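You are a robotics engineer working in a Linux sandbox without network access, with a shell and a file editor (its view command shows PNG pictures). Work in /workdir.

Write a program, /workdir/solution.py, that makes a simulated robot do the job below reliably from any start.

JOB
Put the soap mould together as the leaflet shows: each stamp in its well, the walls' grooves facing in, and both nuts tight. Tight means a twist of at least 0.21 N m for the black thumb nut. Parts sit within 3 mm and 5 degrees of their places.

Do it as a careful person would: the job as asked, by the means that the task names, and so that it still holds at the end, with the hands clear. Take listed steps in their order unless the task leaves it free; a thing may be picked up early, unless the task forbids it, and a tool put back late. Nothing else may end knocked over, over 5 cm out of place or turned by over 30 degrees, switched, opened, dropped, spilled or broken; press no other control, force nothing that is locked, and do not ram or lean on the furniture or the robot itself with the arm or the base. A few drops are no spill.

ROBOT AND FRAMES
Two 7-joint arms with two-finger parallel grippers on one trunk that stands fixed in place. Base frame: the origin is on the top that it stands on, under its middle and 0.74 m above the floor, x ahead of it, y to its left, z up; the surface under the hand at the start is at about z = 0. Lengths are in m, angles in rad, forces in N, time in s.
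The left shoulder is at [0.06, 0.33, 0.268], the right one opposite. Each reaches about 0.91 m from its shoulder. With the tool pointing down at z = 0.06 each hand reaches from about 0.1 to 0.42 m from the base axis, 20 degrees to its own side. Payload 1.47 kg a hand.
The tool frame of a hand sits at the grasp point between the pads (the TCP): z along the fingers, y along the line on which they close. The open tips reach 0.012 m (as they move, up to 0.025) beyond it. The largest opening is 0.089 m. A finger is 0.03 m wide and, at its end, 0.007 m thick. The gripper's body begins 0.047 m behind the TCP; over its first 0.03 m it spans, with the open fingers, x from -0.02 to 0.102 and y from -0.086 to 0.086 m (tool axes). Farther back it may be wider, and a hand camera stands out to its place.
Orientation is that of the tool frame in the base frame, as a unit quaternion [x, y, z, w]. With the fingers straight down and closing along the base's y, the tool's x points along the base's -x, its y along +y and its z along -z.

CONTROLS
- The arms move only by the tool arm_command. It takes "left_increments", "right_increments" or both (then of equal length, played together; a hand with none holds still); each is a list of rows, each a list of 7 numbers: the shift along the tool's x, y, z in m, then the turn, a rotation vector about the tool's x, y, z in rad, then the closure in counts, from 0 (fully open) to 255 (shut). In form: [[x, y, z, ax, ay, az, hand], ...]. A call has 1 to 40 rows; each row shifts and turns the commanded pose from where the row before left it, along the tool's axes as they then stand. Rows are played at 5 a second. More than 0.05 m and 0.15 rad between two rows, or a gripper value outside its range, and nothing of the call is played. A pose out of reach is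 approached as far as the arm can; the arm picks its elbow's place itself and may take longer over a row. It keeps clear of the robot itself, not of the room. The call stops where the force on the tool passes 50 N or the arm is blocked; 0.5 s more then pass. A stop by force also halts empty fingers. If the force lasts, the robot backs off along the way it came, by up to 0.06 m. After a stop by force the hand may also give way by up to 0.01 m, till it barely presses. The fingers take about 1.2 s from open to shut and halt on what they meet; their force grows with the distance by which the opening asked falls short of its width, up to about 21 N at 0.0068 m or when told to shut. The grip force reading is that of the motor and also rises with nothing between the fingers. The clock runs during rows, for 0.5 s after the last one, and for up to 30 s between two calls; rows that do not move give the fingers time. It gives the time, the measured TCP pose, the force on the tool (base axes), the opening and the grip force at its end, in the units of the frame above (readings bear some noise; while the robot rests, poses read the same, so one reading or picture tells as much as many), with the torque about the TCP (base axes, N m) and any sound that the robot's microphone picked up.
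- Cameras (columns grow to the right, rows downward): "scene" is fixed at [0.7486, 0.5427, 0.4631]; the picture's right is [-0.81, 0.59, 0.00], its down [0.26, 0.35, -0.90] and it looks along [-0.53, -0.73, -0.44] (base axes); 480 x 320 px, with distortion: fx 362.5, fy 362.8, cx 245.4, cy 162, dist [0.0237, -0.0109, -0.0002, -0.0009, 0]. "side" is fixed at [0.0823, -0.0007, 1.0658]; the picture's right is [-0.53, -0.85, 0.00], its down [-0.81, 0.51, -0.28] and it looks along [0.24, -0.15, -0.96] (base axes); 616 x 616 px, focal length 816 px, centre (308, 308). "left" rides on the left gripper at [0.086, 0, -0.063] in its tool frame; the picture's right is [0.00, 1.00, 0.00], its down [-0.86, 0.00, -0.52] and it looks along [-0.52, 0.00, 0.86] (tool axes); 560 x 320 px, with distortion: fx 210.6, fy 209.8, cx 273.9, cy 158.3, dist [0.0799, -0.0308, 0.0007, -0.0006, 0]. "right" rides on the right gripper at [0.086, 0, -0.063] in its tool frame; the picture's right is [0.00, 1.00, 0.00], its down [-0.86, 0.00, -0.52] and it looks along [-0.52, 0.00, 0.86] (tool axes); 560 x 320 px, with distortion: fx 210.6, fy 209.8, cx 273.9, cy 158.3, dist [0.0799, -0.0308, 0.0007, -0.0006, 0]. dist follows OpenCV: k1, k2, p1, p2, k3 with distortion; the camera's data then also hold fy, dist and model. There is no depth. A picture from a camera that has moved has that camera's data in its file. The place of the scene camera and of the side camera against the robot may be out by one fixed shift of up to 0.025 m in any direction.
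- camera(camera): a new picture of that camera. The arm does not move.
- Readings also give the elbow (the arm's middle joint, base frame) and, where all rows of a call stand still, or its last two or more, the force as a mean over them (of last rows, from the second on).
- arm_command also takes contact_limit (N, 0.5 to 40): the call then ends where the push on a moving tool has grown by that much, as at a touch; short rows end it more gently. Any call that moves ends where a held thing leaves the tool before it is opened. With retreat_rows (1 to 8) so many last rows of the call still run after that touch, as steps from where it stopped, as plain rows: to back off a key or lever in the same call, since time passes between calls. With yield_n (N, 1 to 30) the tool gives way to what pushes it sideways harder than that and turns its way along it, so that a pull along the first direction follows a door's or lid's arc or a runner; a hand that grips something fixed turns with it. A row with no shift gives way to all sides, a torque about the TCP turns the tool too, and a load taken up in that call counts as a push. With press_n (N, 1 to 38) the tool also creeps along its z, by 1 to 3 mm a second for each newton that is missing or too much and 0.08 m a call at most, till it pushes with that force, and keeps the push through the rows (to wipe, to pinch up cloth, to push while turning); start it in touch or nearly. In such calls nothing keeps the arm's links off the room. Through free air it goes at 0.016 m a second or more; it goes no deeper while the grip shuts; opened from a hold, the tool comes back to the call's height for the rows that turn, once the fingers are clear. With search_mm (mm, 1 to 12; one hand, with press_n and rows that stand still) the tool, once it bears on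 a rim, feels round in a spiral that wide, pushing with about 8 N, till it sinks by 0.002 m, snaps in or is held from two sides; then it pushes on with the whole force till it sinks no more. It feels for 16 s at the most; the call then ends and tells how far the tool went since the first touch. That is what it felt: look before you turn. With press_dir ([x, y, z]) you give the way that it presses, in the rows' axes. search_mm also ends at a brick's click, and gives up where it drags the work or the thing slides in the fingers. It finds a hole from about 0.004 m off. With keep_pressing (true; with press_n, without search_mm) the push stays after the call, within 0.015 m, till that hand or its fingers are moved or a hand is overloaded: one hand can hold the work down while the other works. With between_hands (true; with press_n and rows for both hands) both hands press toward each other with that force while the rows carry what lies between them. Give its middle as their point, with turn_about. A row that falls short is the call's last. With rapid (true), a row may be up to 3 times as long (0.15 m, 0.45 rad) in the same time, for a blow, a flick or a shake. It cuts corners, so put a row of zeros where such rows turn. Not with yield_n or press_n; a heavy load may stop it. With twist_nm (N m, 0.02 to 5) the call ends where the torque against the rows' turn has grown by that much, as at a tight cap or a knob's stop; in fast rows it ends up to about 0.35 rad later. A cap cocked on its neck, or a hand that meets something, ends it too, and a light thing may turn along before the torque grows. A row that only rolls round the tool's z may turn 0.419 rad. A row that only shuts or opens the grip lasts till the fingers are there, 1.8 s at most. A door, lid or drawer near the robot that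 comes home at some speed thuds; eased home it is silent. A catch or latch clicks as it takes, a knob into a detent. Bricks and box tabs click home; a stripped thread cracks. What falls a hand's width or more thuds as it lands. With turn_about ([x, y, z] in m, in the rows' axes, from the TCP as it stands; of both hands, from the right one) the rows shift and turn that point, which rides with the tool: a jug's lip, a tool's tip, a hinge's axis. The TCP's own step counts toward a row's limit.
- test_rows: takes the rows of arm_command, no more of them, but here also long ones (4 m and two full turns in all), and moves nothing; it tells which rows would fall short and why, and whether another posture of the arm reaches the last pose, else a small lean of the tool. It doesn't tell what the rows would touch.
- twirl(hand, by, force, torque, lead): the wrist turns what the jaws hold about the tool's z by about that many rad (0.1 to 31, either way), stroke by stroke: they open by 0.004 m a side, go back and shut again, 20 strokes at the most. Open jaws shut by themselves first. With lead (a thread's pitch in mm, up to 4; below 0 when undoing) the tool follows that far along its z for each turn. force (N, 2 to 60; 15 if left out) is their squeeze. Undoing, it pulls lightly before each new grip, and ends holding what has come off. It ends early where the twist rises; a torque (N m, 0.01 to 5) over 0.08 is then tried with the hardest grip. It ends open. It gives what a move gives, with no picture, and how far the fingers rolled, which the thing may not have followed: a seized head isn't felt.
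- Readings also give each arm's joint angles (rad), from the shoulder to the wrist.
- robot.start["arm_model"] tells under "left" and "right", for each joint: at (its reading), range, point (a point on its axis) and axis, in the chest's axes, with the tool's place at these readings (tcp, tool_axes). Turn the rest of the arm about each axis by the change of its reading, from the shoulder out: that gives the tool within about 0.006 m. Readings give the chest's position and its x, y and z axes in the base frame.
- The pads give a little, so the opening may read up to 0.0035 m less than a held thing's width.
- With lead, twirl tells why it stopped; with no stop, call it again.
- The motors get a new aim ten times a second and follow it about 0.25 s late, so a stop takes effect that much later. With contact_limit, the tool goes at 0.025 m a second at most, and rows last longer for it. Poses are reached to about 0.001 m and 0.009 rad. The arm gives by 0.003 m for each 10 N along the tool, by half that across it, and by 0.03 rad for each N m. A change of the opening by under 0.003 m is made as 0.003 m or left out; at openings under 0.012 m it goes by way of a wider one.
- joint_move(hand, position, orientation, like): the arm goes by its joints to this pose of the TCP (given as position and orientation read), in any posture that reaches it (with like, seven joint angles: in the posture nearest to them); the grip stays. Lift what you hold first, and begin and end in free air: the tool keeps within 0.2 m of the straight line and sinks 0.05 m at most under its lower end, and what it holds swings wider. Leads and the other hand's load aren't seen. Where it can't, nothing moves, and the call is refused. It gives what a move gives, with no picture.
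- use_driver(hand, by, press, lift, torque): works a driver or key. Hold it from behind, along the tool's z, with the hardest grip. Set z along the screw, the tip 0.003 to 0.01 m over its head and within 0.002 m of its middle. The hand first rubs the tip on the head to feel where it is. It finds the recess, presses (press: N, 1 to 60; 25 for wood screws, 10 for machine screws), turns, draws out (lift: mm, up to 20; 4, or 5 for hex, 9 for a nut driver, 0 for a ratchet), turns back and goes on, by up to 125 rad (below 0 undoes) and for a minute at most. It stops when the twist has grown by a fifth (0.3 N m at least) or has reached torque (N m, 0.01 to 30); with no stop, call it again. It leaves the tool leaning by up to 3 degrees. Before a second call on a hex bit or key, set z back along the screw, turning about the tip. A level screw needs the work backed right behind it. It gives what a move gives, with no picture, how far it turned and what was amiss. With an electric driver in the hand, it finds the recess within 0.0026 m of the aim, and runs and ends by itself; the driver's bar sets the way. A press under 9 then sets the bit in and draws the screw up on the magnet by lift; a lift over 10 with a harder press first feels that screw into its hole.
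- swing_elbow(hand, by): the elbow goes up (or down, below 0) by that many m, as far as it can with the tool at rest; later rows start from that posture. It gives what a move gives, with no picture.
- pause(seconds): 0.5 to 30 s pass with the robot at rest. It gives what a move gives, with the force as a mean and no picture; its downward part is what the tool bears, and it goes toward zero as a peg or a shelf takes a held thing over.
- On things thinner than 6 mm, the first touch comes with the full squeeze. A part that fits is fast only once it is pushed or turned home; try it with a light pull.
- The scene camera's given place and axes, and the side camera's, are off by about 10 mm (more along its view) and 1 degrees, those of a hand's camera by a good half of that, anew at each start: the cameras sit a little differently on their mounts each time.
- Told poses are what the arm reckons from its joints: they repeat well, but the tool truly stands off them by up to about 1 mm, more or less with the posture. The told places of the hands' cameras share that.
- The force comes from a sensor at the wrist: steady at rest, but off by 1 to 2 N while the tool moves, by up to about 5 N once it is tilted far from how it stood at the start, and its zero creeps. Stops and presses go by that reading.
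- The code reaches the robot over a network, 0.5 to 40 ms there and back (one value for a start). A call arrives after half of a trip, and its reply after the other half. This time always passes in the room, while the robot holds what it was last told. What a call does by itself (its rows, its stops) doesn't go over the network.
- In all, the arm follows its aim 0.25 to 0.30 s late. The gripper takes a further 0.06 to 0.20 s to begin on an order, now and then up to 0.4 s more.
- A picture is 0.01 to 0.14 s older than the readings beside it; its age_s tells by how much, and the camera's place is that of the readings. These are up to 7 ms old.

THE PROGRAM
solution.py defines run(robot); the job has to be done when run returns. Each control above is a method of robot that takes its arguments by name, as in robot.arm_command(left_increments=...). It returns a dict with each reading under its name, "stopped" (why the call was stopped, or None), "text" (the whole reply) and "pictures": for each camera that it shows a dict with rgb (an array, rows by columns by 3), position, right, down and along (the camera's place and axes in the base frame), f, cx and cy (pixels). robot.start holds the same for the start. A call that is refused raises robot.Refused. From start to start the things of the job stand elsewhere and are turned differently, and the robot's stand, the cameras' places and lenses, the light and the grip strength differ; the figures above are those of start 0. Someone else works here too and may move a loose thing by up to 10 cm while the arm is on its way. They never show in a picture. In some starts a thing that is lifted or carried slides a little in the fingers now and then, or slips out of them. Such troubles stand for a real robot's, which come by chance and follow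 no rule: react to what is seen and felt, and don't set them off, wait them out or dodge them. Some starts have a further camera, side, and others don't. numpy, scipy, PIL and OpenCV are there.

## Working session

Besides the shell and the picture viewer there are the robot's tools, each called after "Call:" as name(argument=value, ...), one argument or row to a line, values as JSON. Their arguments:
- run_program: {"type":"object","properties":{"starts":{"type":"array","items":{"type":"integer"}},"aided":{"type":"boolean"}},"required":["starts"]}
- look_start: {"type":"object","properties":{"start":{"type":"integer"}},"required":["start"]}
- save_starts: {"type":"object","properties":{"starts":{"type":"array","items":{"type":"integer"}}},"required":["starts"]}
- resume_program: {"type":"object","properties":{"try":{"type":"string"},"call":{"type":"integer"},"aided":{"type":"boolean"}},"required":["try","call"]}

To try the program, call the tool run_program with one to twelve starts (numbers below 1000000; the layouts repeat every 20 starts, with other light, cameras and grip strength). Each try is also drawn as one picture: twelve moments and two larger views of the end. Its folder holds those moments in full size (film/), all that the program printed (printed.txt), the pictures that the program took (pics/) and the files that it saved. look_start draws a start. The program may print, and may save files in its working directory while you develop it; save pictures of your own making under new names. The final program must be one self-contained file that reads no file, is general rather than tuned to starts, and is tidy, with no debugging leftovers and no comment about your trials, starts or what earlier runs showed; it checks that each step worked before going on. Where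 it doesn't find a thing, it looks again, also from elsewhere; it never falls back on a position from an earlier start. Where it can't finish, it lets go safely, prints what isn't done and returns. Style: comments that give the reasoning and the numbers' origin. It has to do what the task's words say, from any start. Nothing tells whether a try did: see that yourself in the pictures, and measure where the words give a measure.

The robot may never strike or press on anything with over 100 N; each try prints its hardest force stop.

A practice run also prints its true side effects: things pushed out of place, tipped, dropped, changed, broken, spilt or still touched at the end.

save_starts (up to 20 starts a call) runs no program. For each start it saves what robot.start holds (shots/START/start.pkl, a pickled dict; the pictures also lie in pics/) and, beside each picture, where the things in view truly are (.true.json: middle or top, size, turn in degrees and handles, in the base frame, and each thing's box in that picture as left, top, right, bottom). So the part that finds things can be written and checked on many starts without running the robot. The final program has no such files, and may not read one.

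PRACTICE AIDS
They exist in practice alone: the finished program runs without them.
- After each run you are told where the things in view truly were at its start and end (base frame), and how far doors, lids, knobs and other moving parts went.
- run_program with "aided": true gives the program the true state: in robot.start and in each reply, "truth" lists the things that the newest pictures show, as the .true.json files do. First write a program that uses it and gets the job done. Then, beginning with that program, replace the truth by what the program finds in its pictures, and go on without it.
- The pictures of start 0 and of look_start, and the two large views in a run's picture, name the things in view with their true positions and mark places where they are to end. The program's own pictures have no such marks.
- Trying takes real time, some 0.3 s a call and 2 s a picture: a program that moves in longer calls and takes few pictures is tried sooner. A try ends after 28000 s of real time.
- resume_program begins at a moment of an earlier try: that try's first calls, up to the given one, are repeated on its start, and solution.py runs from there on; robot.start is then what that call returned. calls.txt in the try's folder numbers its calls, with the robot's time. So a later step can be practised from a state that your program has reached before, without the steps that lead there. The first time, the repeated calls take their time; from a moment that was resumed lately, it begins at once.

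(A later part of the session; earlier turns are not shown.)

Call:
run_program(
  starts=[306,308,310,311,313,315,316,318,319,321,322,334],
  aided=false,
)

```text
start 306: the program ran to its end; ended at 1475 s after 784 calls; force stops 0; side effects: none; picture: runs/042_start306/film.png
truly, at the start (base frame, m): soap mould base middle [0.37, -0.01, 0.047], turned -92.0 degrees; long wall middle [0.216, 0.173, 0.028], turned 117.0 degrees; short wall middle [0.386, 0.359, 0.028], turned 90.0 degrees; cross divider middle [0.438, 0.362, 0.028], turned -90.0 degrees; long wall middle [0.36, 0.348, 0.028], turned -88.0 degrees; short wall middle [0.386, 0.231, 0.028], turned 90.0 degrees; cross divider middle [0.438, 0.228, 0.028], turned -90.0 degrees; long divider middle [0.334, 0.295, 0.028], turned -90.0 degrees; lavender stamp middle [0.228, -0.297, 0.015], turned 15.0 degrees; lavender stamp middle [0.289, -0.204, 0.015], turned 82.0 degrees; pine stamp middle [0.379, -0.216, 0.015], turned -90.0 degrees; pine stamp middle [0.379, -0.286, 0.015], turned -90.0 degrees; honey stamp middle [0.516, -0.254, 0.011], turned 77.0 degrees; honey stamp middle [0.451, -0.286, 0.015], turned -90.0 degrees; clamp bar middle [0.35, -0.349, 0.022], turned 0.0 degrees; black thumb nut middle [0.283, -0.441, 0.009], turned -59.0 degrees
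truly, at the end (base frame, m): soap mould base middle [0.37, -0.01, 0.047], turned -92.0 degrees; long wall middle [0.428, -0.012, 0.053], turned 88.0 degrees; short wall middle [0.367, -0.106, 0.053], turned -2.0 degrees; cross divider middle [0.372, 0.021, 0.053], turned 178.0 degrees; long wall middle [0.313, -0.007, 0.053], turned -92.0 degrees; short wall middle [0.374, 0.087, 0.053], turned 178.0 degrees; cross divider middle [0.37, -0.04, 0.053], turned -2.0 degrees; long divider middle [0.371, -0.009, 0.053], turned -92.0 degrees; lavender stamp middle [0.4, 0.051, 0.035], turned 28.0 degrees; lavender stamp middle [0.346, 0.054, 0.035], turned 155.0 degrees; pine stamp middle [0.344, -0.009, 0.035], turned -107.0 degrees; pine stamp middle [0.397, -0.011, 0.035], turned -77.0 degrees; honey stamp middle [0.395, -0.073, 0.035], turned 62.0 degrees; honey stamp middle [0.341, -0.071, 0.035], turned -76.0 degrees; clamp bar middle [0.371, -0.009, 0.079], turned 88.0 degrees; black thumb nut middle [0.375, 0.122, 0.094], turned 49.0 degrees
The mould is together and both nuts are tight.

start 308: the program ran to its end; ended at 1502 s after 785 calls; force stops 0; side effects: none; picture: runs/042_start308/film.png
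truly, at the start (base frame, m): soap mould base middle [0.316, 0.043, 0.047], turned -92.0 degrees; long wall middle [0.189, 0.345, 0.028], turned 89.0 degrees; short wall middle [0.427, 0.416, 0.028], turned 94.0 degrees; cross divider middle [0.398, 0.408, 0.028], turned -91.0 degrees; long wall middle [0.371, 0.364, 0.028], turned -93.0 degrees; short wall middle [0.344, 0.278, 0.028], turned 89.0 degrees; cross divider middle [0.396, 0.274, 0.028], turned -91.0 degrees; long divider middle [0.293, 0.343, 0.028], turned -91.0 degrees; lavender stamp middle [0.257, -0.166, 0.015], turned -90.0 degrees; lavender stamp middle [0.184, -0.24, 0.015], turned -67.0 degrees; pine stamp middle [0.332, -0.152, 0.015], turned 8.0 degrees; pine stamp middle [0.329, -0.236, 0.015], turned -90.0 degrees; honey stamp middle [0.401, -0.166, 0.015], turned -90.0 degrees; honey stamp middle [0.389, -0.228, 0.015], turned -30.0 degrees; clamp bar middle [0.3, -0.299, 0.022], turned 0.0 degrees; black thumb nut middle [0.279, -0.368, 0.009], turned -135.0 degrees
truly, at the end (base frame, m): soap mould base middle [0.316, 0.043, 0.047], turned -92.0 degrees; long wall middle [0.373, 0.04, 0.053], turned 88.0 degrees; short wall middle [0.312, -0.054, 0.053], turned -2.0 degrees; cross divider middle [0.315, 0.012, 0.053], turned 178.0 degrees; long wall middle [0.258, 0.045, 0.053], turned -92.0 degrees; short wall middle [0.319, 0.139, 0.053], turned 178.0 degrees; cross divider middle [0.317, 0.073, 0.053], turned -2.0 degrees; long divider middle [0.316, 0.043, 0.053], turned 88.0 degrees; lavender stamp middle [0.291, 0.106, 0.035], turned 13.0 degrees; lavender stamp middle [0.345, 0.103, 0.035], turned -40.0 degrees; pine stamp middle [0.343, 0.041, 0.035], turned -24.0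 degrees; pine stamp middle [0.289, 0.044, 0.035], turned -47.0 degrees; honey stamp middle [0.341, -0.02, 0.035], turned -6.0 degrees; honey stamp middle [0.287, -0.019, 0.035], turned -3.0 degrees; clamp bar middle [0.316, 0.043, 0.079], turned 88.0 degrees; black thumb nut middle [0.32, 0.175, 0.093], turned -2.0 degrees
The mould is together and both nuts are tight.

start 310: the program ran to its end; ended at 1510 s after 781 calls; force stops 0; side effects: none; picture: runs/042_start310/film.png
truly, at the start (base frame, m): soap mould base middle [0.257, 0.015, 0.047], turned -24.0 degrees; long wall middle [0.188, 0.302, 0.028], turned 90.0 degrees; short wall middle [0.344, 0.366, 0.028], turned 90.0 degrees; cross divider middle [0.396, 0.37, 0.028], turned -90.0 degrees; long wall middle [0.24, 0.302, 0.028], turned 90.0 degrees; short wall middle [0.345, 0.238, 0.028], turned 90.0 degrees; cross divider middle [0.397, 0.236, 0.028], turned -90.0 degrees; long divider middle [0.292, 0.302, 0.028], turned -90.0 degrees; lavender stamp middle [0.256, -0.299, 0.015], turned -28.0 degrees; lavender stamp middle [0.211, -0.419, 0.007], turned -19.0 degrees; pine stamp middle [0.329, -0.216, 0.015], turned -90.0 degrees; pine stamp middle [0.329, -0.286, 0.015], turned -90.0 degrees; honey stamp middle [0.414, -0.208, 0.015], turned -55.0 degrees; honey stamp middle [0.401, -0.286, 0.015], turned -90.0 degrees; clamp bar middle [0.3, -0.349, 0.022], turned 0.0 degrees; black thumb nut middle [0.174, -0.197, 0.017], turned -12.0 degrees
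truly, at the end (base frame, m): soap mould base middle [0.257, 0.014, 0.047], turned -24.0 degrees; long wall middle [0.281, 0.066, 0.053], turned 156.0 degrees; short wall middle [0.17, 0.054, 0.053], turned -114.0 degrees; cross divider middle [0.229, 0.027, 0.053], turned 66.0 degrees; long wall middle [0.234, -0.038, 0.053], turned -24.0 degrees; short wall middle [0.345, -0.026, 0.053], turned 66.0 degrees; cross divider middle [0.286, 0.001, 0.053], turned -114.0 degrees; long divider middle [0.257, 0.014, 0.053], turned -25.0 degrees; lavender stamp middle [0.212, 0.064, 0.035], turned 7.0 degrees; lavender stamp middle [0.19, 0.016, 0.035], turned 76.0 degrees; pine stamp middle [0.246, -0.011, 0.035], turned -54.0 degrees; pine stamp middle [0.268, 0.038, 0.035], turned -54.0 degrees; honey stamp middle [0.303, -0.037, 0.035], turned -5.0 degrees; honey stamp middle [0.324, 0.013, 0.035], turned -80.0 degrees; clamp bar middle [0.258, 0.014, 0.079], turned -24.0 degrees; black thumb nut middle [0.137, 0.069, 0.094], turned 44.0 degrees
The mould is together and both nuts are tight.

start 311: the program ran to its end; ended at 1598 s after 809 calls; force stops 0; side effects: none; picture: runs/042_start311/film.png
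truly, at the start (base frame, m): soap mould base middle [0.274, -0.112, 0.047], turned 179.0 degrees; long wall middle [0.18, 0.245, 0.028], turned 90.0 degrees; short wall middle [0.336, 0.309, 0.028], turned 90.0 degrees; cross divider middle [0.388, 0.312, 0.028], turned -90.0 degrees; long wall middle [0.232, 0.245, 0.028], turned 90.0 degrees; short wall middle [0.336, 0.181, 0.028], turned 90.0 degrees; cross divider middle [0.388, 0.178, 0.028], turned -90.0 degrees; long divider middle [0.284, 0.245, 0.028], turned -90.0 degrees; lavender stamp middle [0.256, -0.337, 0.015], turned 69.0 degrees; lavender stamp middle [0.227, -0.486, 0.007], turned -152.0 degrees; pine stamp middle [0.329, -0.266, 0.015], turned -90.0 degrees; pine stamp middle [0.347, -0.338, 0.015], turned -23.0 degrees; honey stamp middle [0.401, -0.266, 0.015], turned -90.0 degrees; honey stamp middle [0.401, -0.336, 0.015], turned -90.0 degrees; clamp bar middle [0.3, -0.399, 0.022], turned 0.0 degrees; black thumb nut middle [0.163, -0.24, 0.017], turned -107.0 degrees
truly, at the end (base frame, m): soap mould base middle [0.274, -0.112, 0.047], turned 179.0 degrees; long wall middle [0.275, -0.055, 0.053], turned 179.0 degrees; short wall middle [0.37, -0.114, 0.053], turned 89.0 degrees; cross divider middle [0.305, -0.113, 0.053], turned 89.0 degrees; long wall middle [0.273, -0.169, 0.053], turned -1.0 degrees; short wall middle [0.177, -0.111, 0.053], turned -91.0 degrees; cross divider middle [0.243, -0.112, 0.053], turned -91.0 degrees; long divider middle [0.274, -0.112, 0.053], turned -1.0 degrees; lavender stamp middle [0.212, -0.083, 0.035], turned 2.0 degrees; lavender stamp middle [0.211, -0.137, 0.035], turned -63.0 degrees; pine stamp middle [0.273, -0.139, 0.035], turned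 -61.0 degrees; pine stamp middle [0.273, -0.084, 0.035], turned 36.0 degrees; honey stamp middle [0.335, -0.139, 0.035], turned 179.0 degrees; honey stamp middle [0.336, -0.086, 0.035], turned -76.0 degrees; clamp bar middle [0.274, -0.112, 0.079], turned -1.0 degrees; black thumb nut middle [0.406, -0.114, 0.094], turned 136.0 degrees
Trying again: the lavender stamp is no longer where it was.
The mould is together and both nuts are tight.

start 313: the program ran to its end; ended at 1501 s after 788 calls; force stops 0; side effects: none; picture: runs/042_start313/film.png
truly, at the start (base frame, m): soap mould base middle [0.37, -0.056, 0.047], turned -91.0 degrees; long wall middle [0.236, 0.226, 0.028], turned -98.0 degrees; short wall middle [0.386, 0.309, 0.028], turned 90.0 degrees; cross divider middle [0.438, 0.312, 0.028], turned -90.0 degrees; long wall middle [0.282, 0.245, 0.028], turned 90.0 degrees; short wall middle [0.386, 0.181, 0.028], turned 90.0 degrees; cross divider middle [0.438, 0.178, 0.028], turned -90.0 degrees; long divider middle [0.334, 0.245, 0.028], turned -90.0 degrees; lavender stamp middle [0.307, -0.266, 0.015], turned -90.0 degrees; lavender stamp middle [0.235, -0.214, 0.007], turned -57.0 degrees; pine stamp middle [0.379, -0.266, 0.015], turned -90.0 degrees; pine stamp middle [0.388, -0.324, 0.015], turned -69.0 degrees; honey stamp middle [0.449, -0.253, 0.015], turned -91.0 degrees; honey stamp middle [0.451, -0.336, 0.015], turned -90.0 degrees; clamp bar middle [0.35, -0.399, 0.022], turned 0.0 degrees; black thumb nut middle [0.353, -0.485, 0.009], turned 67.0 degrees
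truly, at the end (base frame, m): soap mould base middle [0.37, -0.056, 0.047], turned -91.0 degrees; long wall middle [0.314, -0.056, 0.053], turned -91.0 degrees; short wall middle [0.371, 0.04, 0.053], turned 179.0 degrees; cross divider middle [0.371, -0.025, 0.053], turned 0.0 degrees; long wall middle [0.427, -0.056, 0.053], turned 89.0 degrees; short wall middle [0.37, -0.152, 0.053], turned -1.0 degrees; cross divider middle [0.37, -0.087, 0.053], turned 0.0 degrees; long divider middle [0.371, -0.056, 0.053], turned -90.0 degrees; lavender stamp middle [0.344, 0.007, 0.035], turned 30.0 degrees; lavender stamp middle [0.398, 0.006, 0.035], turned 77.0 degrees; pine stamp middle [0.343, -0.056, 0.035], turned -105.0 degrees; pine stamp middle [0.398, -0.056, 0.035], turned -24.0 degrees; honey stamp middle [0.342, -0.117, 0.035], turned -92.0 degrees; honey stamp middle [0.397, -0.118, 0.035], turned -144.0 degrees; clamp bar middle [0.371, -0.056, 0.079], turned 90.0 degrees; black thumb nut middle [0.371, 0.076, 0.094], turned 175.0 degrees
The mould is together and both nuts are tight.

start 315: the program ran to its end; ended at 1497 s after 791 calls; force stops 0; side effects: none; picture: runs/042_start315/film.png
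truly, at the start (base frame, m): soap mould base middle [0.328, -0.01, 0.047], turned -13.0 degrees; long wall middle [0.23, 0.295, 0.028], turned 90.0 degrees; short wall middle [0.386, 0.359, 0.028], turned 90.0 degrees; cross divider middle [0.438, 0.362, 0.028], turned -90.0 degrees; long wall middle [0.282, 0.295, 0.028], turned 90.0 degrees; short wall middle [0.468, 0.343, 0.028], turned 98.0 degrees; cross divider middle [0.438, 0.228, 0.028], turned -90.0 degrees; long divider middle [0.334, 0.295, 0.028], turned -90.0 degrees; lavender stamp middle [0.334, -0.438, 0.007], turned 137.0 degrees; lavender stamp middle [0.309, -0.221, 0.015], turned 60.0 degrees; pine stamp middle [0.379, -0.193, 0.015], turned 107.0 degrees; pine stamp middle [0.379, -0.286, 0.015], turned -90.0 degrees; honey stamp middle [0.514, -0.29, 0.012], turned -178.0 degrees; honey stamp middle [0.451, -0.286, 0.015], turned -90.0 degrees; clamp bar middle [0.35, -0.349, 0.022], turned 0.0 degrees; black thumb nut middle [0.253, -0.437, 0.009], turned -44.0 degrees
truly, at the end (base frame, m): soap mould base middle [0.328, -0.01, 0.047], turned -13.0 degrees; long wall middle [0.316, -0.066, 0.053], turned -13.0 degrees; short wall middle [0.234, 0.011, 0.053], turned -103.0 degrees; cross divider middle [0.359, -0.017, 0.053], turned -103.0 degrees; long wall middle [0.341, 0.045, 0.053], turned 167.0 degrees; short wall middle [0.422, -0.032, 0.053], turned 77.0 degrees; cross divider middle [0.298, -0.004, 0.053], turned -103.0 degrees; long divider middle [0.328, -0.01, 0.053], turned -13.0 degrees; lavender stamp middle [0.274, 0.03, 0.035], turned -86.0 degrees; lavender stamp middle [0.261, -0.023, 0.035], turned 62.0 degrees; pine stamp middle [0.322, -0.037, 0.035], turned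 124.0 degrees; pine stamp middle [0.334, 0.016, 0.035], turned -53.0 degrees; honey stamp middle [0.383, -0.05, 0.035], turned 129.0 degrees; honey stamp middle [0.395, 0.002, 0.035], turned -57.0 degrees; clamp bar middle [0.329, -0.01, 0.079], turned -13.0 degrees; black thumb nut middle [0.199, 0.019, 0.094], turned 68.0 degrees
The mould is together and both nuts are tight.

start 316: the program ran to its end; ended at 1698 s after 845 calls; force stops 0; side effects: none; picture: runs/042_start316/film.png
truly, at the start (base frame, m): soap mould base middle [0.281, -0.088, 0.047], turned -180.0 degrees; long wall middle [0.173, 0.143, 0.028], turned -82.0 degrees; short wall middle [0.461, 0.321, 0.005], turned 85.0 degrees; cross divider middle [0.398, 0.318, 0.028], turned -89.0 degrees; long wall middle [0.244, 0.247, 0.028], turned 91.0 degrees; short wall middle [0.349, 0.186, 0.028], turned 91.0 degrees; cross divider middle [0.401, 0.184, 0.028], turned -89.0 degrees; long divider middle [0.296, 0.249, 0.028], turned -89.0 degrees; lavender stamp middle [0.169, -0.28, 0.015], turned -176.0 degrees; lavender stamp middle [0.183, -0.226, 0.012], turned -84.0 degrees; pine stamp middle [0.329, -0.228, 0.013], turned 45.0 degrees; pine stamp middle [0.329, -0.336, 0.015], turned -90.0 degrees; honey stamp middle [0.415, -0.224, 0.012], turned -142.0 degrees; honey stamp middle [0.401, -0.336, 0.015], turned -90.0 degrees; clamp bar middle [0.3, -0.399, 0.022], turned 0.0 degrees; black thumb nut middle [0.245, -0.475, 0.009], turned -148.0 degrees
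truly, at the end (base frame, m): soap mould base middle [0.281, -0.089, 0.047], turned -180.0 degrees; long wall middle [0.282, -0.146, 0.053], turned 0.0 degrees; short wall middle [0.185, -0.089, 0.053], turned -90.0 degrees; cross divider middle [0.25, -0.088, 0.053], turned -90.0 degrees; long wall middle [0.281, -0.032, 0.053], turned -180.0 degrees; short wall middle [0.377, -0.088, 0.053], turned 90.0 degrees; cross divider middle [0.312, -0.089, 0.053], turned -90.0 degrees; long divider middle [0.281, -0.089, 0.053], turned 0.0 degrees; lavender stamp middle [0.343, -0.062, 0.035], turned 154.0 degrees; lavender stamp middle [0.344, -0.115, 0.035], turned -36.0 degrees; pine stamp middle [0.282, -0.061, 0.035], turned 1.0 degrees; pine stamp middle [0.281, -0.116, 0.035], turned -45.0 degrees; honey stamp middle [0.22, -0.061, 0.035], turned 90.0 degrees; honey stamp middle [0.22, -0.116, 0.035], turned -45.0 degrees; clamp bar middle [0.282, -0.089, 0.079], turned 0.0 degrees; black thumb nut middle [0.149, -0.089, 0.093], turned -14.0 degrees
The mould is together and both nuts are tight.

start 318: the program ran to its end; ended at 1539 s after 813 calls; force stops 0; side effects: none; picture: runs/042_start318/film.png
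truly, at the start (base frame, m): soap mould base middle [0.305, -0.06, 0.047], turned -90.0 degrees; long wall middle [0.18, 0.245, 0.028], turned 90.0 degrees; short wall middle [0.44, 0.233, 0.02], turned 90.0 degrees; cross divider middle [0.388, 0.312, 0.028], turned -90.0 degrees; long wall middle [0.232, 0.245, 0.028], turned 90.0 degrees; short wall middle [0.365, 0.249, 0.028], turned -86.0 degrees; cross divider middle [0.388, 0.178, 0.028], turned -90.0 degrees; long divider middle [0.284, 0.245, 0.028], turned -90.0 degrees; lavender stamp middle [0.245, -0.468, 0.007], turned -6.0 degrees; lavender stamp middle [0.254, -0.319, 0.015], turned -82.0 degrees; pine stamp middle [0.329, -0.266, 0.015], turned -90.0 degrees; pine stamp middle [0.329, -0.336, 0.015], turned -90.0 degrees; honey stamp middle [0.423, -0.229, 0.013], turned -82.0 degrees; honey stamp middle [0.401, -0.336, 0.015], turned -90.0 degrees; clamp bar middle [0.3, -0.399, 0.022], turned 0.0 degrees; black thumb nut middle [0.203, -0.23, 0.013], turned 172.0 degrees
truly, at the end (base frame, m): soap mould base middle [0.305, -0.06, 0.047], turned -90.0 degrees; long wall middle [0.248, -0.061, 0.053], turned -90.0 degrees; short wall middle [0.305, 0.036, 0.053], turned -180.0 degrees; cross divider middle [0.305, -0.029, 0.053], turned -180.0 degrees; long wall middle [0.362, -0.06, 0.053], turned 90.0 degrees; short wall middle [0.306, -0.157, 0.053], turned 0.0 degrees; cross divider middle [0.304, -0.091, 0.053], turned 1.0 degrees; long divider middle [0.305, -0.06, 0.053], turned -90.0 degrees; lavender stamp middle [0.332, 0.001, 0.035], turned 98.0 degrees; lavender stamp middle [0.278, 0.002, 0.035], turned -127.0 degrees; pine stamp middle [0.278, -0.06, 0.035], turned -30.0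 degrees; pine stamp middle [0.332, -0.061, 0.035], turned -45.0 degrees; honey stamp middle [0.333, -0.122, 0.035], turned 146.0 degrees; honey stamp middle [0.278, -0.122, 0.035], turned -53.0 degrees; clamp bar middle [0.305, -0.06, 0.079], turned 90.0 degrees; black thumb nut middle [0.305, -0.192, 0.093], turned -117.0 degrees
The mould is together and both nuts are tight.

start 319: the program ran to its end; ended at 1512 s after 786 calls; force stops 0; side effects: none; picture: runs/042_start319/film.png
truly, at the start (base frame, m): soap mould base middle [0.355, -0.11, 0.047], turned -90.0 degrees; long wall middle [0.23, 0.195, 0.028], turned 90.0 degrees; short wall middle [0.386, 0.259, 0.028], turned 90.0 degrees; cross divider middle [0.438, 0.262, 0.028], turned -90.0 degrees; long wall middle [0.282, 0.195, 0.028], turned 90.0 degrees; short wall middle [0.471, 0.168, 0.028], turned -106.0 degrees; cross divider middle [0.438, 0.128, 0.028], turned -90.0 degrees; long divider middle [0.334, 0.195, 0.028], turned -90.0 degrees; lavender stamp middle [0.23, -0.53, 0.007], turned 106.0 degrees; lavender stamp middle [0.232, -0.382, 0.015], turned -36.0 degrees; pine stamp middle [0.439, -0.328, 0.015], turned 44.0 degrees; pine stamp middle [0.379, -0.386, 0.015], turned -90.0 degrees; honey stamp middle [0.505, -0.394, 0.014], turned 84.0 degrees; honey stamp middle [0.451, -0.386, 0.015], turned -90.0 degrees; clamp bar middle [0.35, -0.449, 0.022], turned 0.0 degrees; black thumb nut middle [0.205, -0.287, 0.016], turned 141.0 degrees
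truly, at the end (base frame, m): soap mould base middle [0.355, -0.11, 0.047], turned -90.0 degrees; long wall middle [0.412, -0.11, 0.053], turned 90.0 degrees; short wall middle [0.355, -0.014, 0.053], turned -180.0 degrees; cross divider middle [0.356, -0.079, 0.053], turned 0.0 degrees; long wall middle [0.298, -0.11, 0.053], turned -90.0 degrees; short wall middle [0.355, -0.206, 0.053], turned 0.0 degrees; cross divider middle [0.355, -0.142, 0.053], turned 0.0 degrees; long divider middle [0.355, -0.11, 0.053], turned -90.0 degrees; lavender stamp middle [0.382, -0.049, 0.035], turned -164.0 degrees; lavender stamp middle [0.327, -0.048, 0.035], turned -66.0 degrees; pine stamp middle [0.328, -0.111, 0.035], turned 134.0 degrees; pine stamp middle [0.382, -0.111, 0.035], turned -45.0 degrees; honey stamp middle [0.382, -0.172, 0.035], turned 38.0 degrees; honey stamp middle [0.328, -0.173, 0.035], turned -57.0 degrees; clamp bar middle [0.355, -0.11, 0.079], turned 90.0 degrees; black thumb nut middle [0.355, -0.242, 0.094], turned 171.0 degrees
The mould is together and both nuts are tight.

start 321: the program ran to its end; ended at 1580 s after 842 calls; force stops 0; side effects: none; picture: runs/042_start321/film.png
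truly, at the start (base frame, m): soap mould base middle [0.309, -0.107, 0.047], turned -88.0 degrees; long wall middle [0.188, 0.201, 0.028], turned 88.0 degrees; short wall middle [0.347, 0.259, 0.028], turned 88.0 degrees; cross divider middle [0.399, 0.26, 0.028], turned -92.0 degrees; long wall middle [0.24, 0.199, 0.028], turned 88.0 degrees; short wall middle [0.342, 0.131, 0.028], turned 88.0 degrees; cross divider middle [0.394, 0.126, 0.028], turned -92.0 degrees; long divider middle [0.292, 0.197, 0.028], turned -92.0 degrees; lavender stamp middle [0.228, -0.552, 0.007], turned 70.0 degrees; lavender stamp middle [0.257, -0.386, 0.015], turned -90.0 degrees; pine stamp middle [0.329, -0.316, 0.015], turned -90.0 degrees; pine stamp middle [0.344, -0.371, 0.015], turned -179.0 degrees; honey stamp middle [0.401, -0.316, 0.015], turned -90.0 degrees; honey stamp middle [0.401, -0.386, 0.015], turned -90.0 degrees; clamp bar middle [0.301, -0.465, 0.022], turned 0.0 degrees; black thumb nut middle [0.217, -0.324, 0.017], turned 47.0 degrees
truly, at the end (base frame, m): soap mould base middle [0.309, -0.107, 0.047], turned -87.0 degrees; long wall middle [0.252, -0.109, 0.053], turned -88.0 degrees; short wall middle [0.314, -0.203, 0.053], turned 3.0 degrees; cross divider middle [0.31, -0.138, 0.053], turned 2.0 degrees; long wall middle [0.366, -0.105, 0.053], turned 92.0 degrees; short wall middle [0.305, -0.01, 0.053], turned -177.0 degrees; cross divider middle [0.309, -0.076, 0.053], turned 2.0 degrees; long divider middle [0.31, -0.107, 0.053], turned -88.0 degrees; lavender stamp middle [0.333, -0.043, 0.035], turned 177.0 degrees; lavender stamp middle [0.28, -0.045, 0.035], turned -117.0 degrees; pine stamp middle [0.282, -0.107, 0.035], turned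 2.0 degrees; pine stamp middle [0.336, -0.105, 0.035], turned -131.0 degrees; honey stamp middle [0.339, -0.167, 0.035], turned -106.0 degrees; honey stamp middle [0.285, -0.17, 0.035], turned -16.0 degrees; clamp bar middle [0.31, -0.106, 0.079], turned 92.0 degrees; black thumb nut middle [0.315, -0.238, 0.094], turned 83.0 degrees
The mould is together and both nuts are tight.

start 322: the program ran to its end; ended at 1519 s after 830 calls; force stops 0; side effects: none; picture: runs/042_start322/film.png
truly, at the start (base frame, m): soap mould base middle [0.31, -0.096, 0.047], turned -9.0 degrees; long wall middle [0.217, 0.195, 0.028], turned 89.0 degrees; short wall middle [0.374, 0.256, 0.028], turned 89.0 degrees; cross divider middle [0.426, 0.258, 0.028], turned -91.0 degrees; long wall middle [0.29, 0.154, 0.028], turned 91.0 degrees; short wall middle [0.402, 0.185, 0.028], turned -89.0 degrees; cross divider middle [0.423, 0.124, 0.028], turned -91.0 degrees; long divider middle [0.321, 0.193, 0.028], turned -91.0 degrees; lavender stamp middle [0.283, -0.293, 0.015], turned 87.0 degrees; lavender stamp middle [0.307, -0.386, 0.015], turned -90.0 degrees; pine stamp middle [0.507, -0.38, 0.013], turned -180.0 degrees; pine stamp middle [0.379, -0.386, 0.015], turned -90.0 degrees; honey stamp middle [0.423, -0.279, 0.013], turned 60.0 degrees; honey stamp middle [0.429, -0.38, 0.015], turned -173.0 degrees; clamp bar middle [0.35, -0.449, 0.022], turned 0.0 degrees; black thumb nut middle [0.211, -0.263, 0.009], turned 98.0 degrees
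truly, at the end (base frame, m): soap mould base middle [0.31, -0.096, 0.047], turned -9.0 degrees; long wall middle [0.319, -0.039, 0.053], turned 171.0 degrees; short wall middle [0.405, -0.112, 0.053], turned 81.0 degrees; cross divider middle [0.341, -0.102, 0.053], turned -99.0 degrees; long wall middle [0.301, -0.153, 0.053], turned -9.0 degrees; short wall middle [0.215, -0.08, 0.053], turned -99.0 degrees; cross divider middle [0.28, -0.091, 0.053], turned -99.0 degrees; long divider middle [0.31, -0.096, 0.053], turned -9.0 degrees; lavender stamp middle [0.244, -0.113, 0.035], turned 108.0 degrees; lavender stamp middle [0.253, -0.059, 0.035], turned 20.0 degrees; pine stamp middle [0.314, -0.07, 0.035], turned -132.0 degrees; pine stamp middle [0.306, -0.123, 0.035], turned -40.0 degrees; honey stamp middle [0.376, -0.08, 0.035], turned -169.0 degrees; honey stamp middle [0.367, -0.132, 0.035], turned 177.0 degrees; clamp bar middle [0.31, -0.096, 0.079], turned -10.0 degrees; black thumb nut middle [0.44, -0.117, 0.093], turned -121.0 degrees
Trying again: the honey stamp does not sit right.
The mould is together and both nuts are tight.

start 334: the program ran to its end; ended at 1619 s after 819 calls; force stops 0; side effects: none; picture: runs/042_start334/film.png
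truly, at the start (base frame, m): soap mould base middle [0.337, -0.185, 0.047], turned 179.0 degrees; long wall middle [0.263, 0.074, 0.028], turned 179.0 degrees; short wall middle [0.467, 0.276, 0.028], turned 99.0 degrees; cross divider middle [0.438, 0.262, 0.028], turned -90.0 degrees; long wall middle [0.282, 0.195, 0.028], turned 90.0 degrees; short wall middle [0.386, 0.131, 0.028], turned 90.0 degrees; cross divider middle [0.438, 0.128, 0.028], turned -90.0 degrees; long divider middle [0.334, 0.195, 0.028], turned -90.0 degrees; lavender stamp middle [0.307, -0.316, 0.015], turned -90.0 degrees; lavender stamp middle [0.292, -0.382, 0.015], turned 89.0 degrees; pine stamp middle [0.379, -0.316, 0.015], turned -90.0 degrees; pine stamp middle [0.379, -0.386, 0.015], turned -90.0 degrees; honey stamp middle [0.512, -0.36, 0.012], turned 90.0 degrees; honey stamp middle [0.433, -0.4, 0.015], turned -152.0 degrees; clamp bar middle [0.263, -0.48, 0.013], turned -3.0 degrees; black thumb nut middle [0.235, -0.316, 0.017], turned -90.0 degrees
truly, at the end (base frame, m): soap mould base middle [0.337, -0.185, 0.047], turned 179.0 degrees; long wall middle [0.338, -0.128, 0.053], turned 179.0 degrees; short wall middle [0.433, -0.187, 0.053], turned 89.0 degrees; cross divider middle [0.306, -0.185, 0.053], turned -91.0 degrees; long wall middle [0.336, -0.242, 0.053], turned -1.0 degrees; short wall middle [0.241, -0.184, 0.053], turned -91.0 degrees; cross divider middle [0.368, -0.185, 0.053], turned -91.0 degrees; long divider middle [0.337, -0.185, 0.053], turned -1.0 degrees; lavender stamp middle [0.276, -0.157, 0.035], turned -136.0 degrees; lavender stamp middle [0.275, -0.211, 0.035], turned 88.0 degrees; pine stamp middle [0.337, -0.213, 0.035],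 turned -46.0 degrees; pine stamp middle [0.337, -0.159, 0.035], turned -46.0 degrees; honey stamp middle [0.399, -0.213, 0.035], turned 36.0 degrees; honey stamp middle [0.4, -0.159, 0.035], turned -168.0 degrees; clamp bar middle [0.337, -0.185, 0.079], turned -1.0 degrees; black thumb nut middle [0.469, -0.188, 0.094], turned 32.0 degrees
Trying again: the long wall slipped out of the fingers.
The mould is together and both nuts are tight.
```

```bash
cd /workdir && export OMP_NUM_THREADS=1 OPENBLAS_NUM_THREADS=1 && cat endpics.py && python endpics.py 042 && cp v/a.png v/end042.png && python stampfaces.py 042 && cp v/a.png v/faces042.png; ls runs/042_start306; for d in runs/042_*; do echo $d; cat $d/printed.txt | tail -5; grep -i twirl $d/calls.txt | tail -6 | cut -c1-260; done
```

```text
import glob,sys,cv2,numpy as np,os
ims=[]
for d in sorted(glob.glob(f'runs/{sys.argv[1]}_start*')):
    if len(sys.argv)>2 and d.split('start')[1] not in sys.argv[2:]: continue
    fs=sorted(glob.glob(d+'/pics/*.png'),key=lambda f:int(os.path.basename(f).split('_')[0]))
    for f in fs[-2:-1]:
        im=cv2.imread(f); im=(255*(im/255.)**0.75).astype(np.uint8); cv2.putText(im,d.split('start')[1],(5,20),0,0.7,(0,255,255),2); ims.append(im)
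while len(ims)%3: ims.append(np.zeros_like(ims[0]))
cv2.imwrite('v/a.png',np.vstack([np.hstack(ims[i:i+3]) for i in range(0,len(ims),3)]))
calls.txt
film
film.png
pics
printed.txt
solution.py
runs/042_start306
The mould is together and both nuts are tight.
762 1401.2 s twirl
764 1412.5 s twirl
766 1423.5 s twirl
768 1434.9 s twirl
770 1446.1 s twirl
772 1463.0 s twirl
runs/042_start308
The mould is together and both nuts are tight.
763 1427.1 s twirl
765 1438.4 s twirl
767 1449.6 s twirl
769 1460.9 s twirl
771 1472.1 s twirl
773 1488.7 s twirl
runs/042_start310
The mould is together and both nuts are tight.
757 1435.7 s twirl
759 1447.1 s twirl
761 1458.4 s twirl
763 1469.7 s twirl
765 1480.7 s twirl
767 1497.1 s twirl
runs/042_start311
Trying again: the lavender stamp is no longer where it was.
The mould is together and both nuts are tight.
785 1517.3 s twirl
787 1526.8 s twirl
789 1545.6 s twirl
791 1554.9 s twirl
793 1566.0 s twirl
795 1583.3 s twirl
runs/042_start313
The mould is together and both nuts are tight.
765 1425.8 s twirl
767 1437.1 s twirl
769 1448.4 s twirl
771 1459.6 s twirl
773 1470.9 s twirl
775 1487.5 s twirl
runs/042_start315
The mould is together and both nuts are tight.
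769 1420.9 s twirl
771 1432.2 s twirl
773 1443.5 s twirl
775 1454.8 s twirl
777 1466.1 s twirl
779 1483.0 s twirl
runs/042_start316
The mould is together and both nuts are tight.
822 1595.6 s twirl
824 1611.4 s twirl
826 1627.1 s twirl
828 1642.9 s twirl
830 1658.7 s twirl
832 1682.7 s twirl
runs/042_start318
The mould is together and both nuts are tight.
790 1463.8 s twirl
792 1475.0 s twirl
794 1486.3 s twirl
796 1497.8 s twirl
798 1509.1 s twirl
800 1527.1 s twirl
runs/042_start319
The mould is together and both nuts are tight.
764 1436.2 s twirl
766 1447.5 s twirl
768 1458.9 s twirl
770 1470.0 s twirl
772 1481.1 s twirl
774 1498.6 s twirl
runs/042_start321
The mould is together and both nuts are tight.
817 1505.4 s twirl
819 1516.7 s twirl
821 1527.9 s twirl
823 1539.3 s twirl
825 1550.5 s twirl
827 1567.1 s twirl
runs/042_start322
Trying again: the honey stamp does not sit right.
The mould is together and both nuts are tight.
807 1444.9 s twirl
809 1455.9 s twirl
811 1467.0 s twirl
813 1478.0 s twirl
815 1489.1 s twirl
817 1505.7 s twirl
runs/042_start334
Trying again: the long wall slipped out of the fingers.
The mould is together and both nuts are tight.
796 1543.0 s twirl
798 1554.3 s twirl
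800 1565.6 s twirl
802 1577.0 s twirl
804 1588.3 s twirl
806 1606.2 s twirl
```

View /workdir/v/end042.png

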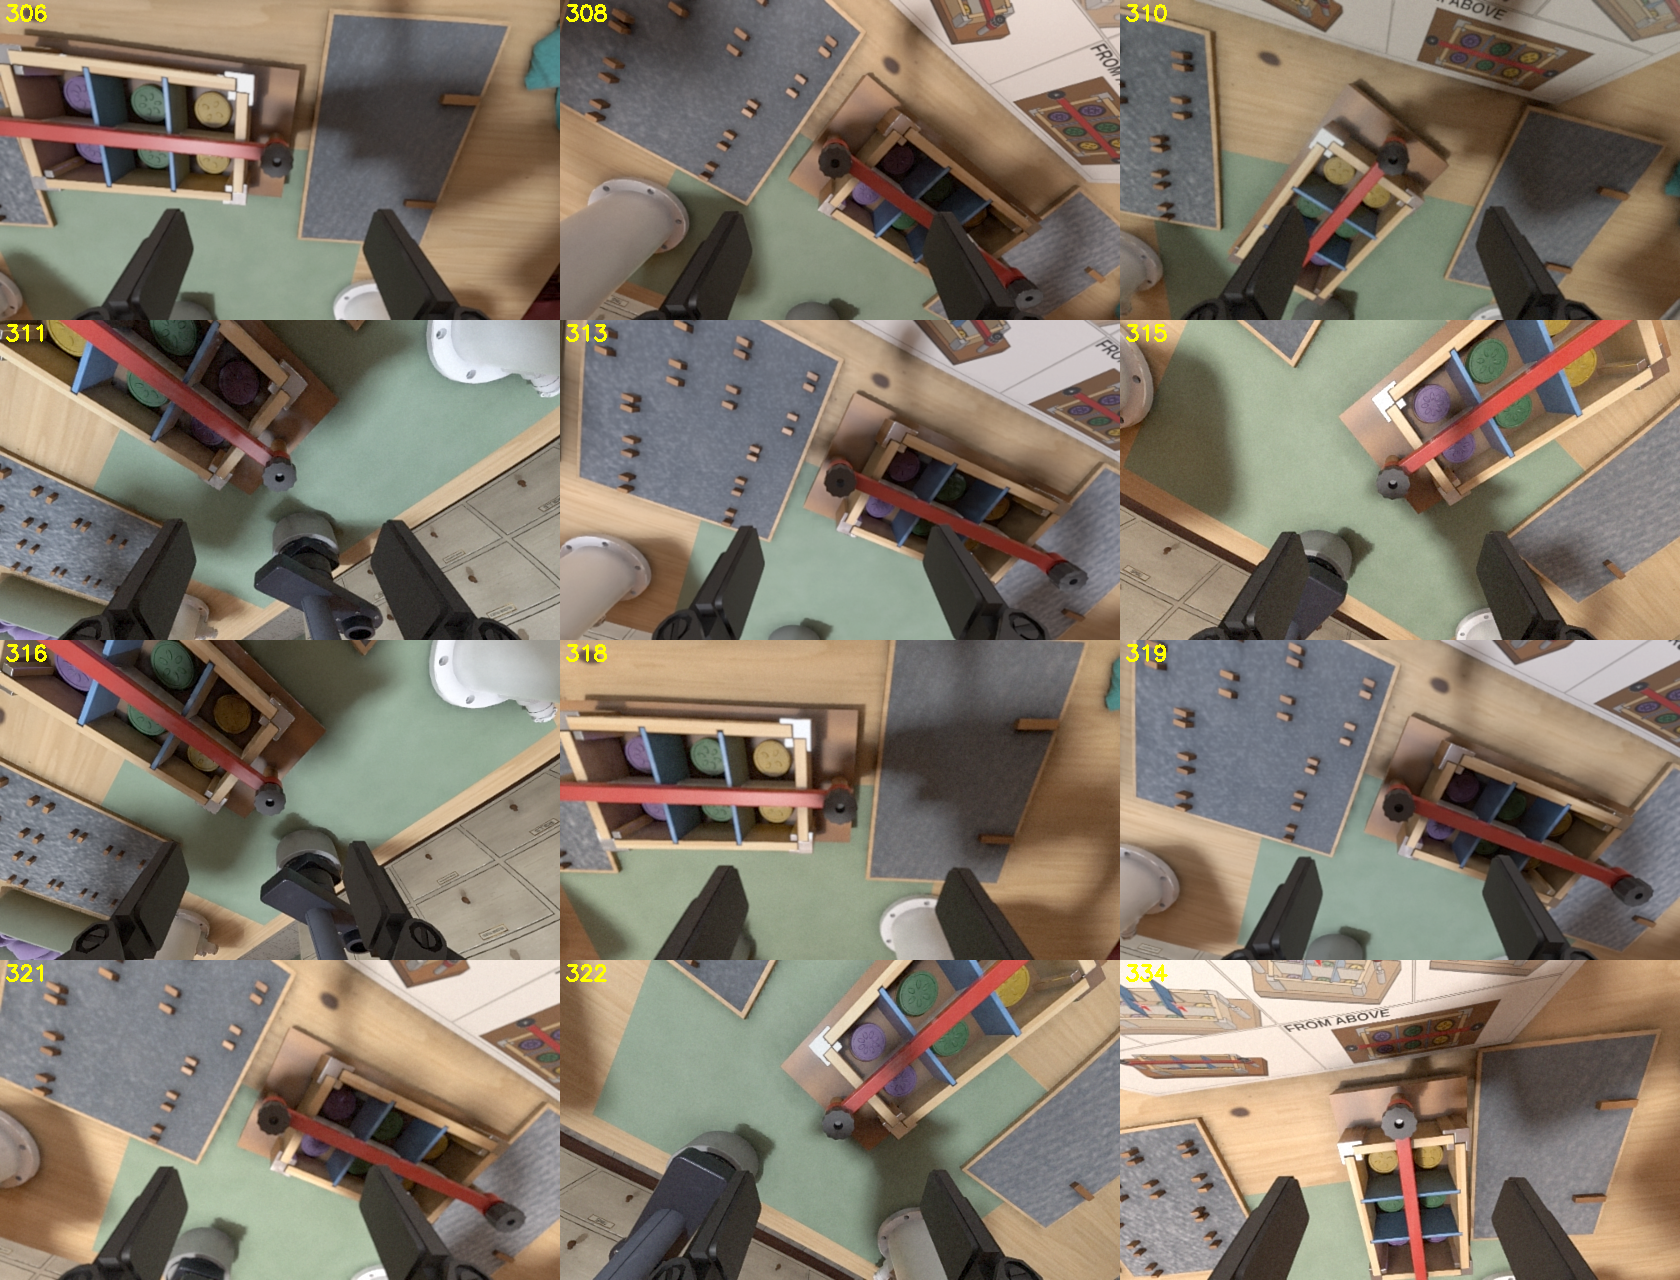

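View /workdir/v/faces042.png

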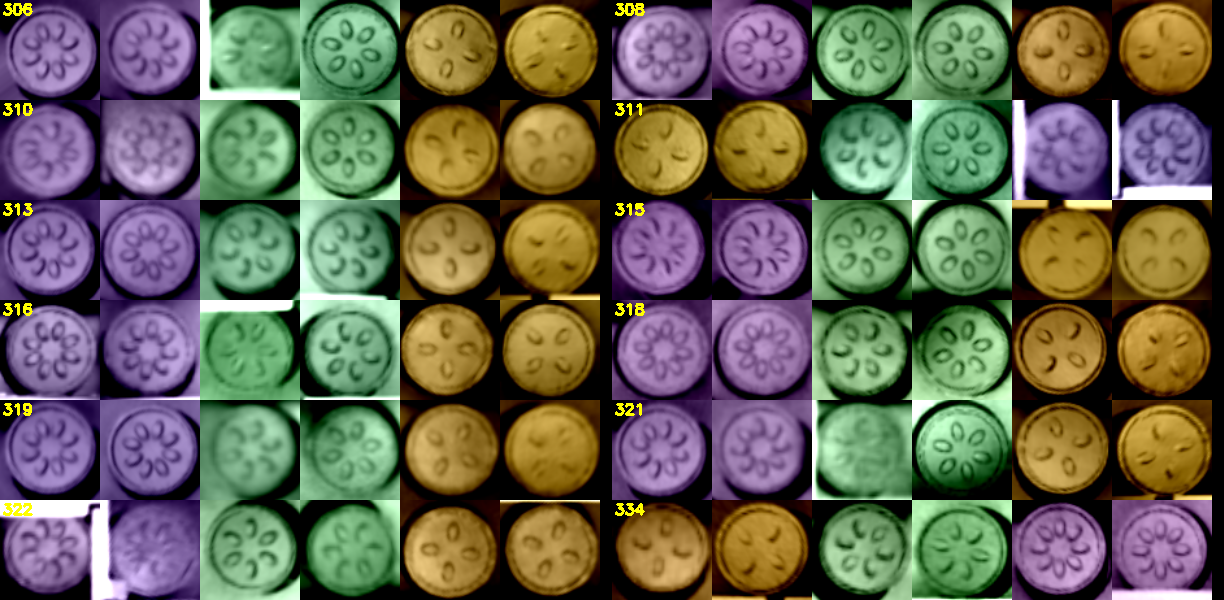

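View /workdir/runs/042_start334/film.png

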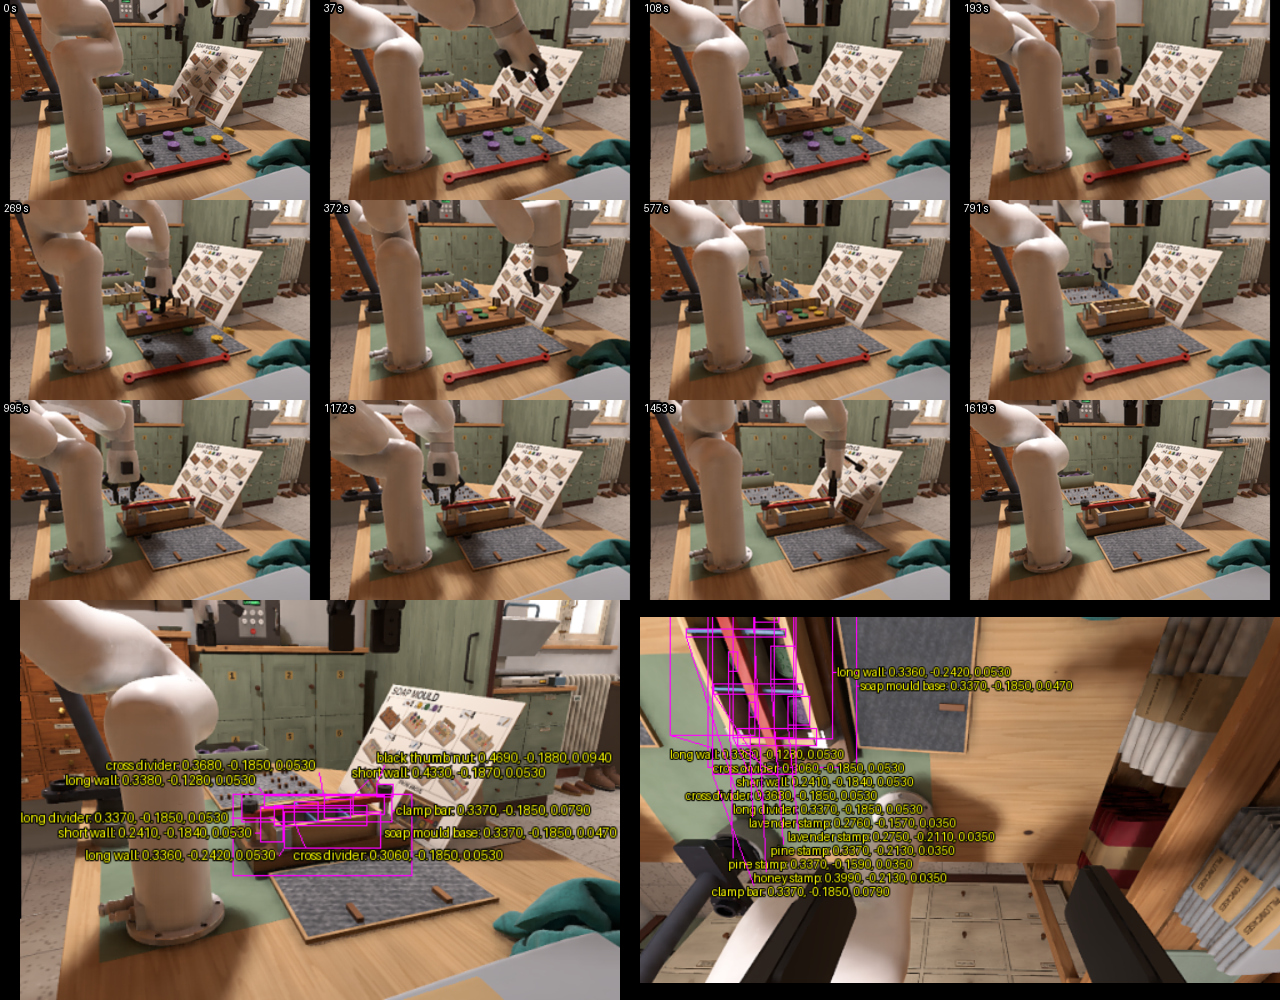

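```bash
cd /workdir && grep -n -i -B2 -A12 "lavender" solution.py | sed -n 1,150p; ls runs/042_start334/pics | sort -n | head -30; ls runs/042_start334/film; ls shots | head -50
```

```text
392-
393-
394:# The leaflet has the lavender stamps on the left, the pine in the middle and the honey on the right.
395:STAMPS = [stamp_kind("lavender", [(245, 345), (13, 50), (30, 255)], -WELL_X),
396-          stamp_kind("pine", [(70, 160), (19, 55), (20, 190)], 0),
397-          stamp_kind("honey", [(31, 58), (45, 100), (55, 255)], WELL_X)]
398-WOOD = [(18, 50), (14, 58), (40, 255)]
399-LONG_WALL = Kind("long wall", (180, 10, 40), plate_shape(180, 10, grooves=(-31, 31)), WOOD,
400-                 [(0, -57, 20, 0), (0, 57, 20, 180)], POST_TOP, same=[EY], twin=EZ)
401-SHORT_WALL = Kind("short wall", (102, 10, 40), plate_shape(102, 10, grooves=(0,)), WOOD,
402-                  [(96, 0, 20, 90), (-96, 0, 20, -90)], POST_TOP, same=[EY], twin=EZ)
403-LONG_DIVIDER = Kind("long divider", (189, 4, 40), plate_shape(189, 4, slots=(-31, 31)), [(0, 360), (0, 36), (75, 255)],
404-                    [(0, 0, 20, 0)], 40, same=[EZ], twin=EX)
405-CROSS_DIVIDER = Kind("cross divider", (111, 4, 40), plate_shape(111, 4, slots=(0,), slot_side=-1),
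406-                     [(195, 235), (11, 60), (40, 255)], [(31, 0, 20, 90), (-31, 0, 20, 90)], 40, same=[EZ], twin=EX)
407-BAR = Kind("clamp bar", (290, 14, 12), bar_shape(), [(-15, 11), (24, 100), (50, 255)],
000_left.json
000_left.png
000_right.json
000_right.png
000_scene.json
000_scene.png
000_side.json
000_side.png
006_left.json
006_left.png
010_left.json
010_left.png
013_left.json
013_left.png
017_left.json
017_left.png
020_left.json
020_left.png
024_left.json
024_left.png
028_left.json
028_left.png
033_right.json
033_right.png
036_right.json
036_right.png
040_right.json
040_right.png
043_right.json
043_right.png
00_0s.png
01_37s.png
02_108s.png
03_193s.png
04_269s.png
05_372s.png
06_577s.png
07_791s.png
08_995s.png
09_1172s.png
10_1453s.png
11_1619s.png
0
1
10
11
12
13
14
15
16
17
18
19
2
3
4
5
6
7
8
9
```

```bash
cd /workdir && python - <<'E'
import cv2,numpy as np
d='runs/042_start334/pics/'
fs=['010_left','013_left','017_left','020_left','036_right','040_right']
ims=[cv2.resize((255*(cv2.imread(d+f+'.png')/255.)**0.75).astype(np.uint8),None,fx=1.5,fy=1.5,interpolation=cv2.INTER_CUBIC) for f in fs]
cv2.imwrite('v/b.png',np.vstack([np.hstack(ims[i:i+2]) for i in range(0,6,2)]))
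E
grep -n -i -B6 -A14 "either end\|ends look\|ends are\|to the left\|on the left" solution.py | sed -n 20,110p; ls v | head -80; ls *.md *.txt 2>/dev/null
```

```text
407-BAR = Kind("clamp bar", (290, 14, 12), bar_shape(), [(-15, 11), (24, 100), (50, 255)],
408-           [(0, 0, 46, 0)], STUD_TOP - 40, same=[EX, EY, EZ])
a.png
b.png
cal_037_start243.pkl
cal_037_start244.pkl
cal_037_start246.pkl
cal_037_start247.pkl
cal_037_start248.pkl
cal_037_start251.pkl
cal_037_start252.pkl
cal_037_start254.pkl
cal_037_start255.pkl
cal_037_start256.pkl
cal_037_start258.pkl
cal_037_start259.pkl
end042.png
faces042.png
faces_037_start243.pkl
faces_037_start244.pkl
faces_037_start246.pkl
faces_037_start247.pkl
faces_037_start248.pkl
faces_037_start251.pkl
faces_037_start252.pkl
faces_037_start254.pkl
faces_037_start255.pkl
faces_037_start256.pkl
faces_037_start258.pkl
faces_037_start259.pkl
faces_w037_start243.pkl
faces_w037_start244.pkl
faces_w037_start246.pkl
faces_w037_start247.pkl
faces_w037_start248.pkl
faces_w037_start251.pkl
faces_w037_start252.pkl
faces_w037_start254.pkl
faces_w037_start255.pkl
faces_w037_start256.pkl
faces_w037_start258.pkl
faces_w037_start259.pkl
flip.pkl
inhand.pkl
left_0.png
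left_12.png
right_0.png
right_12.png
s1.png
s2.png
scene_0.png
scene_12.png
side_0.png
side_12.png
side_18.png
side_6.png
a.txt
b.txt
```

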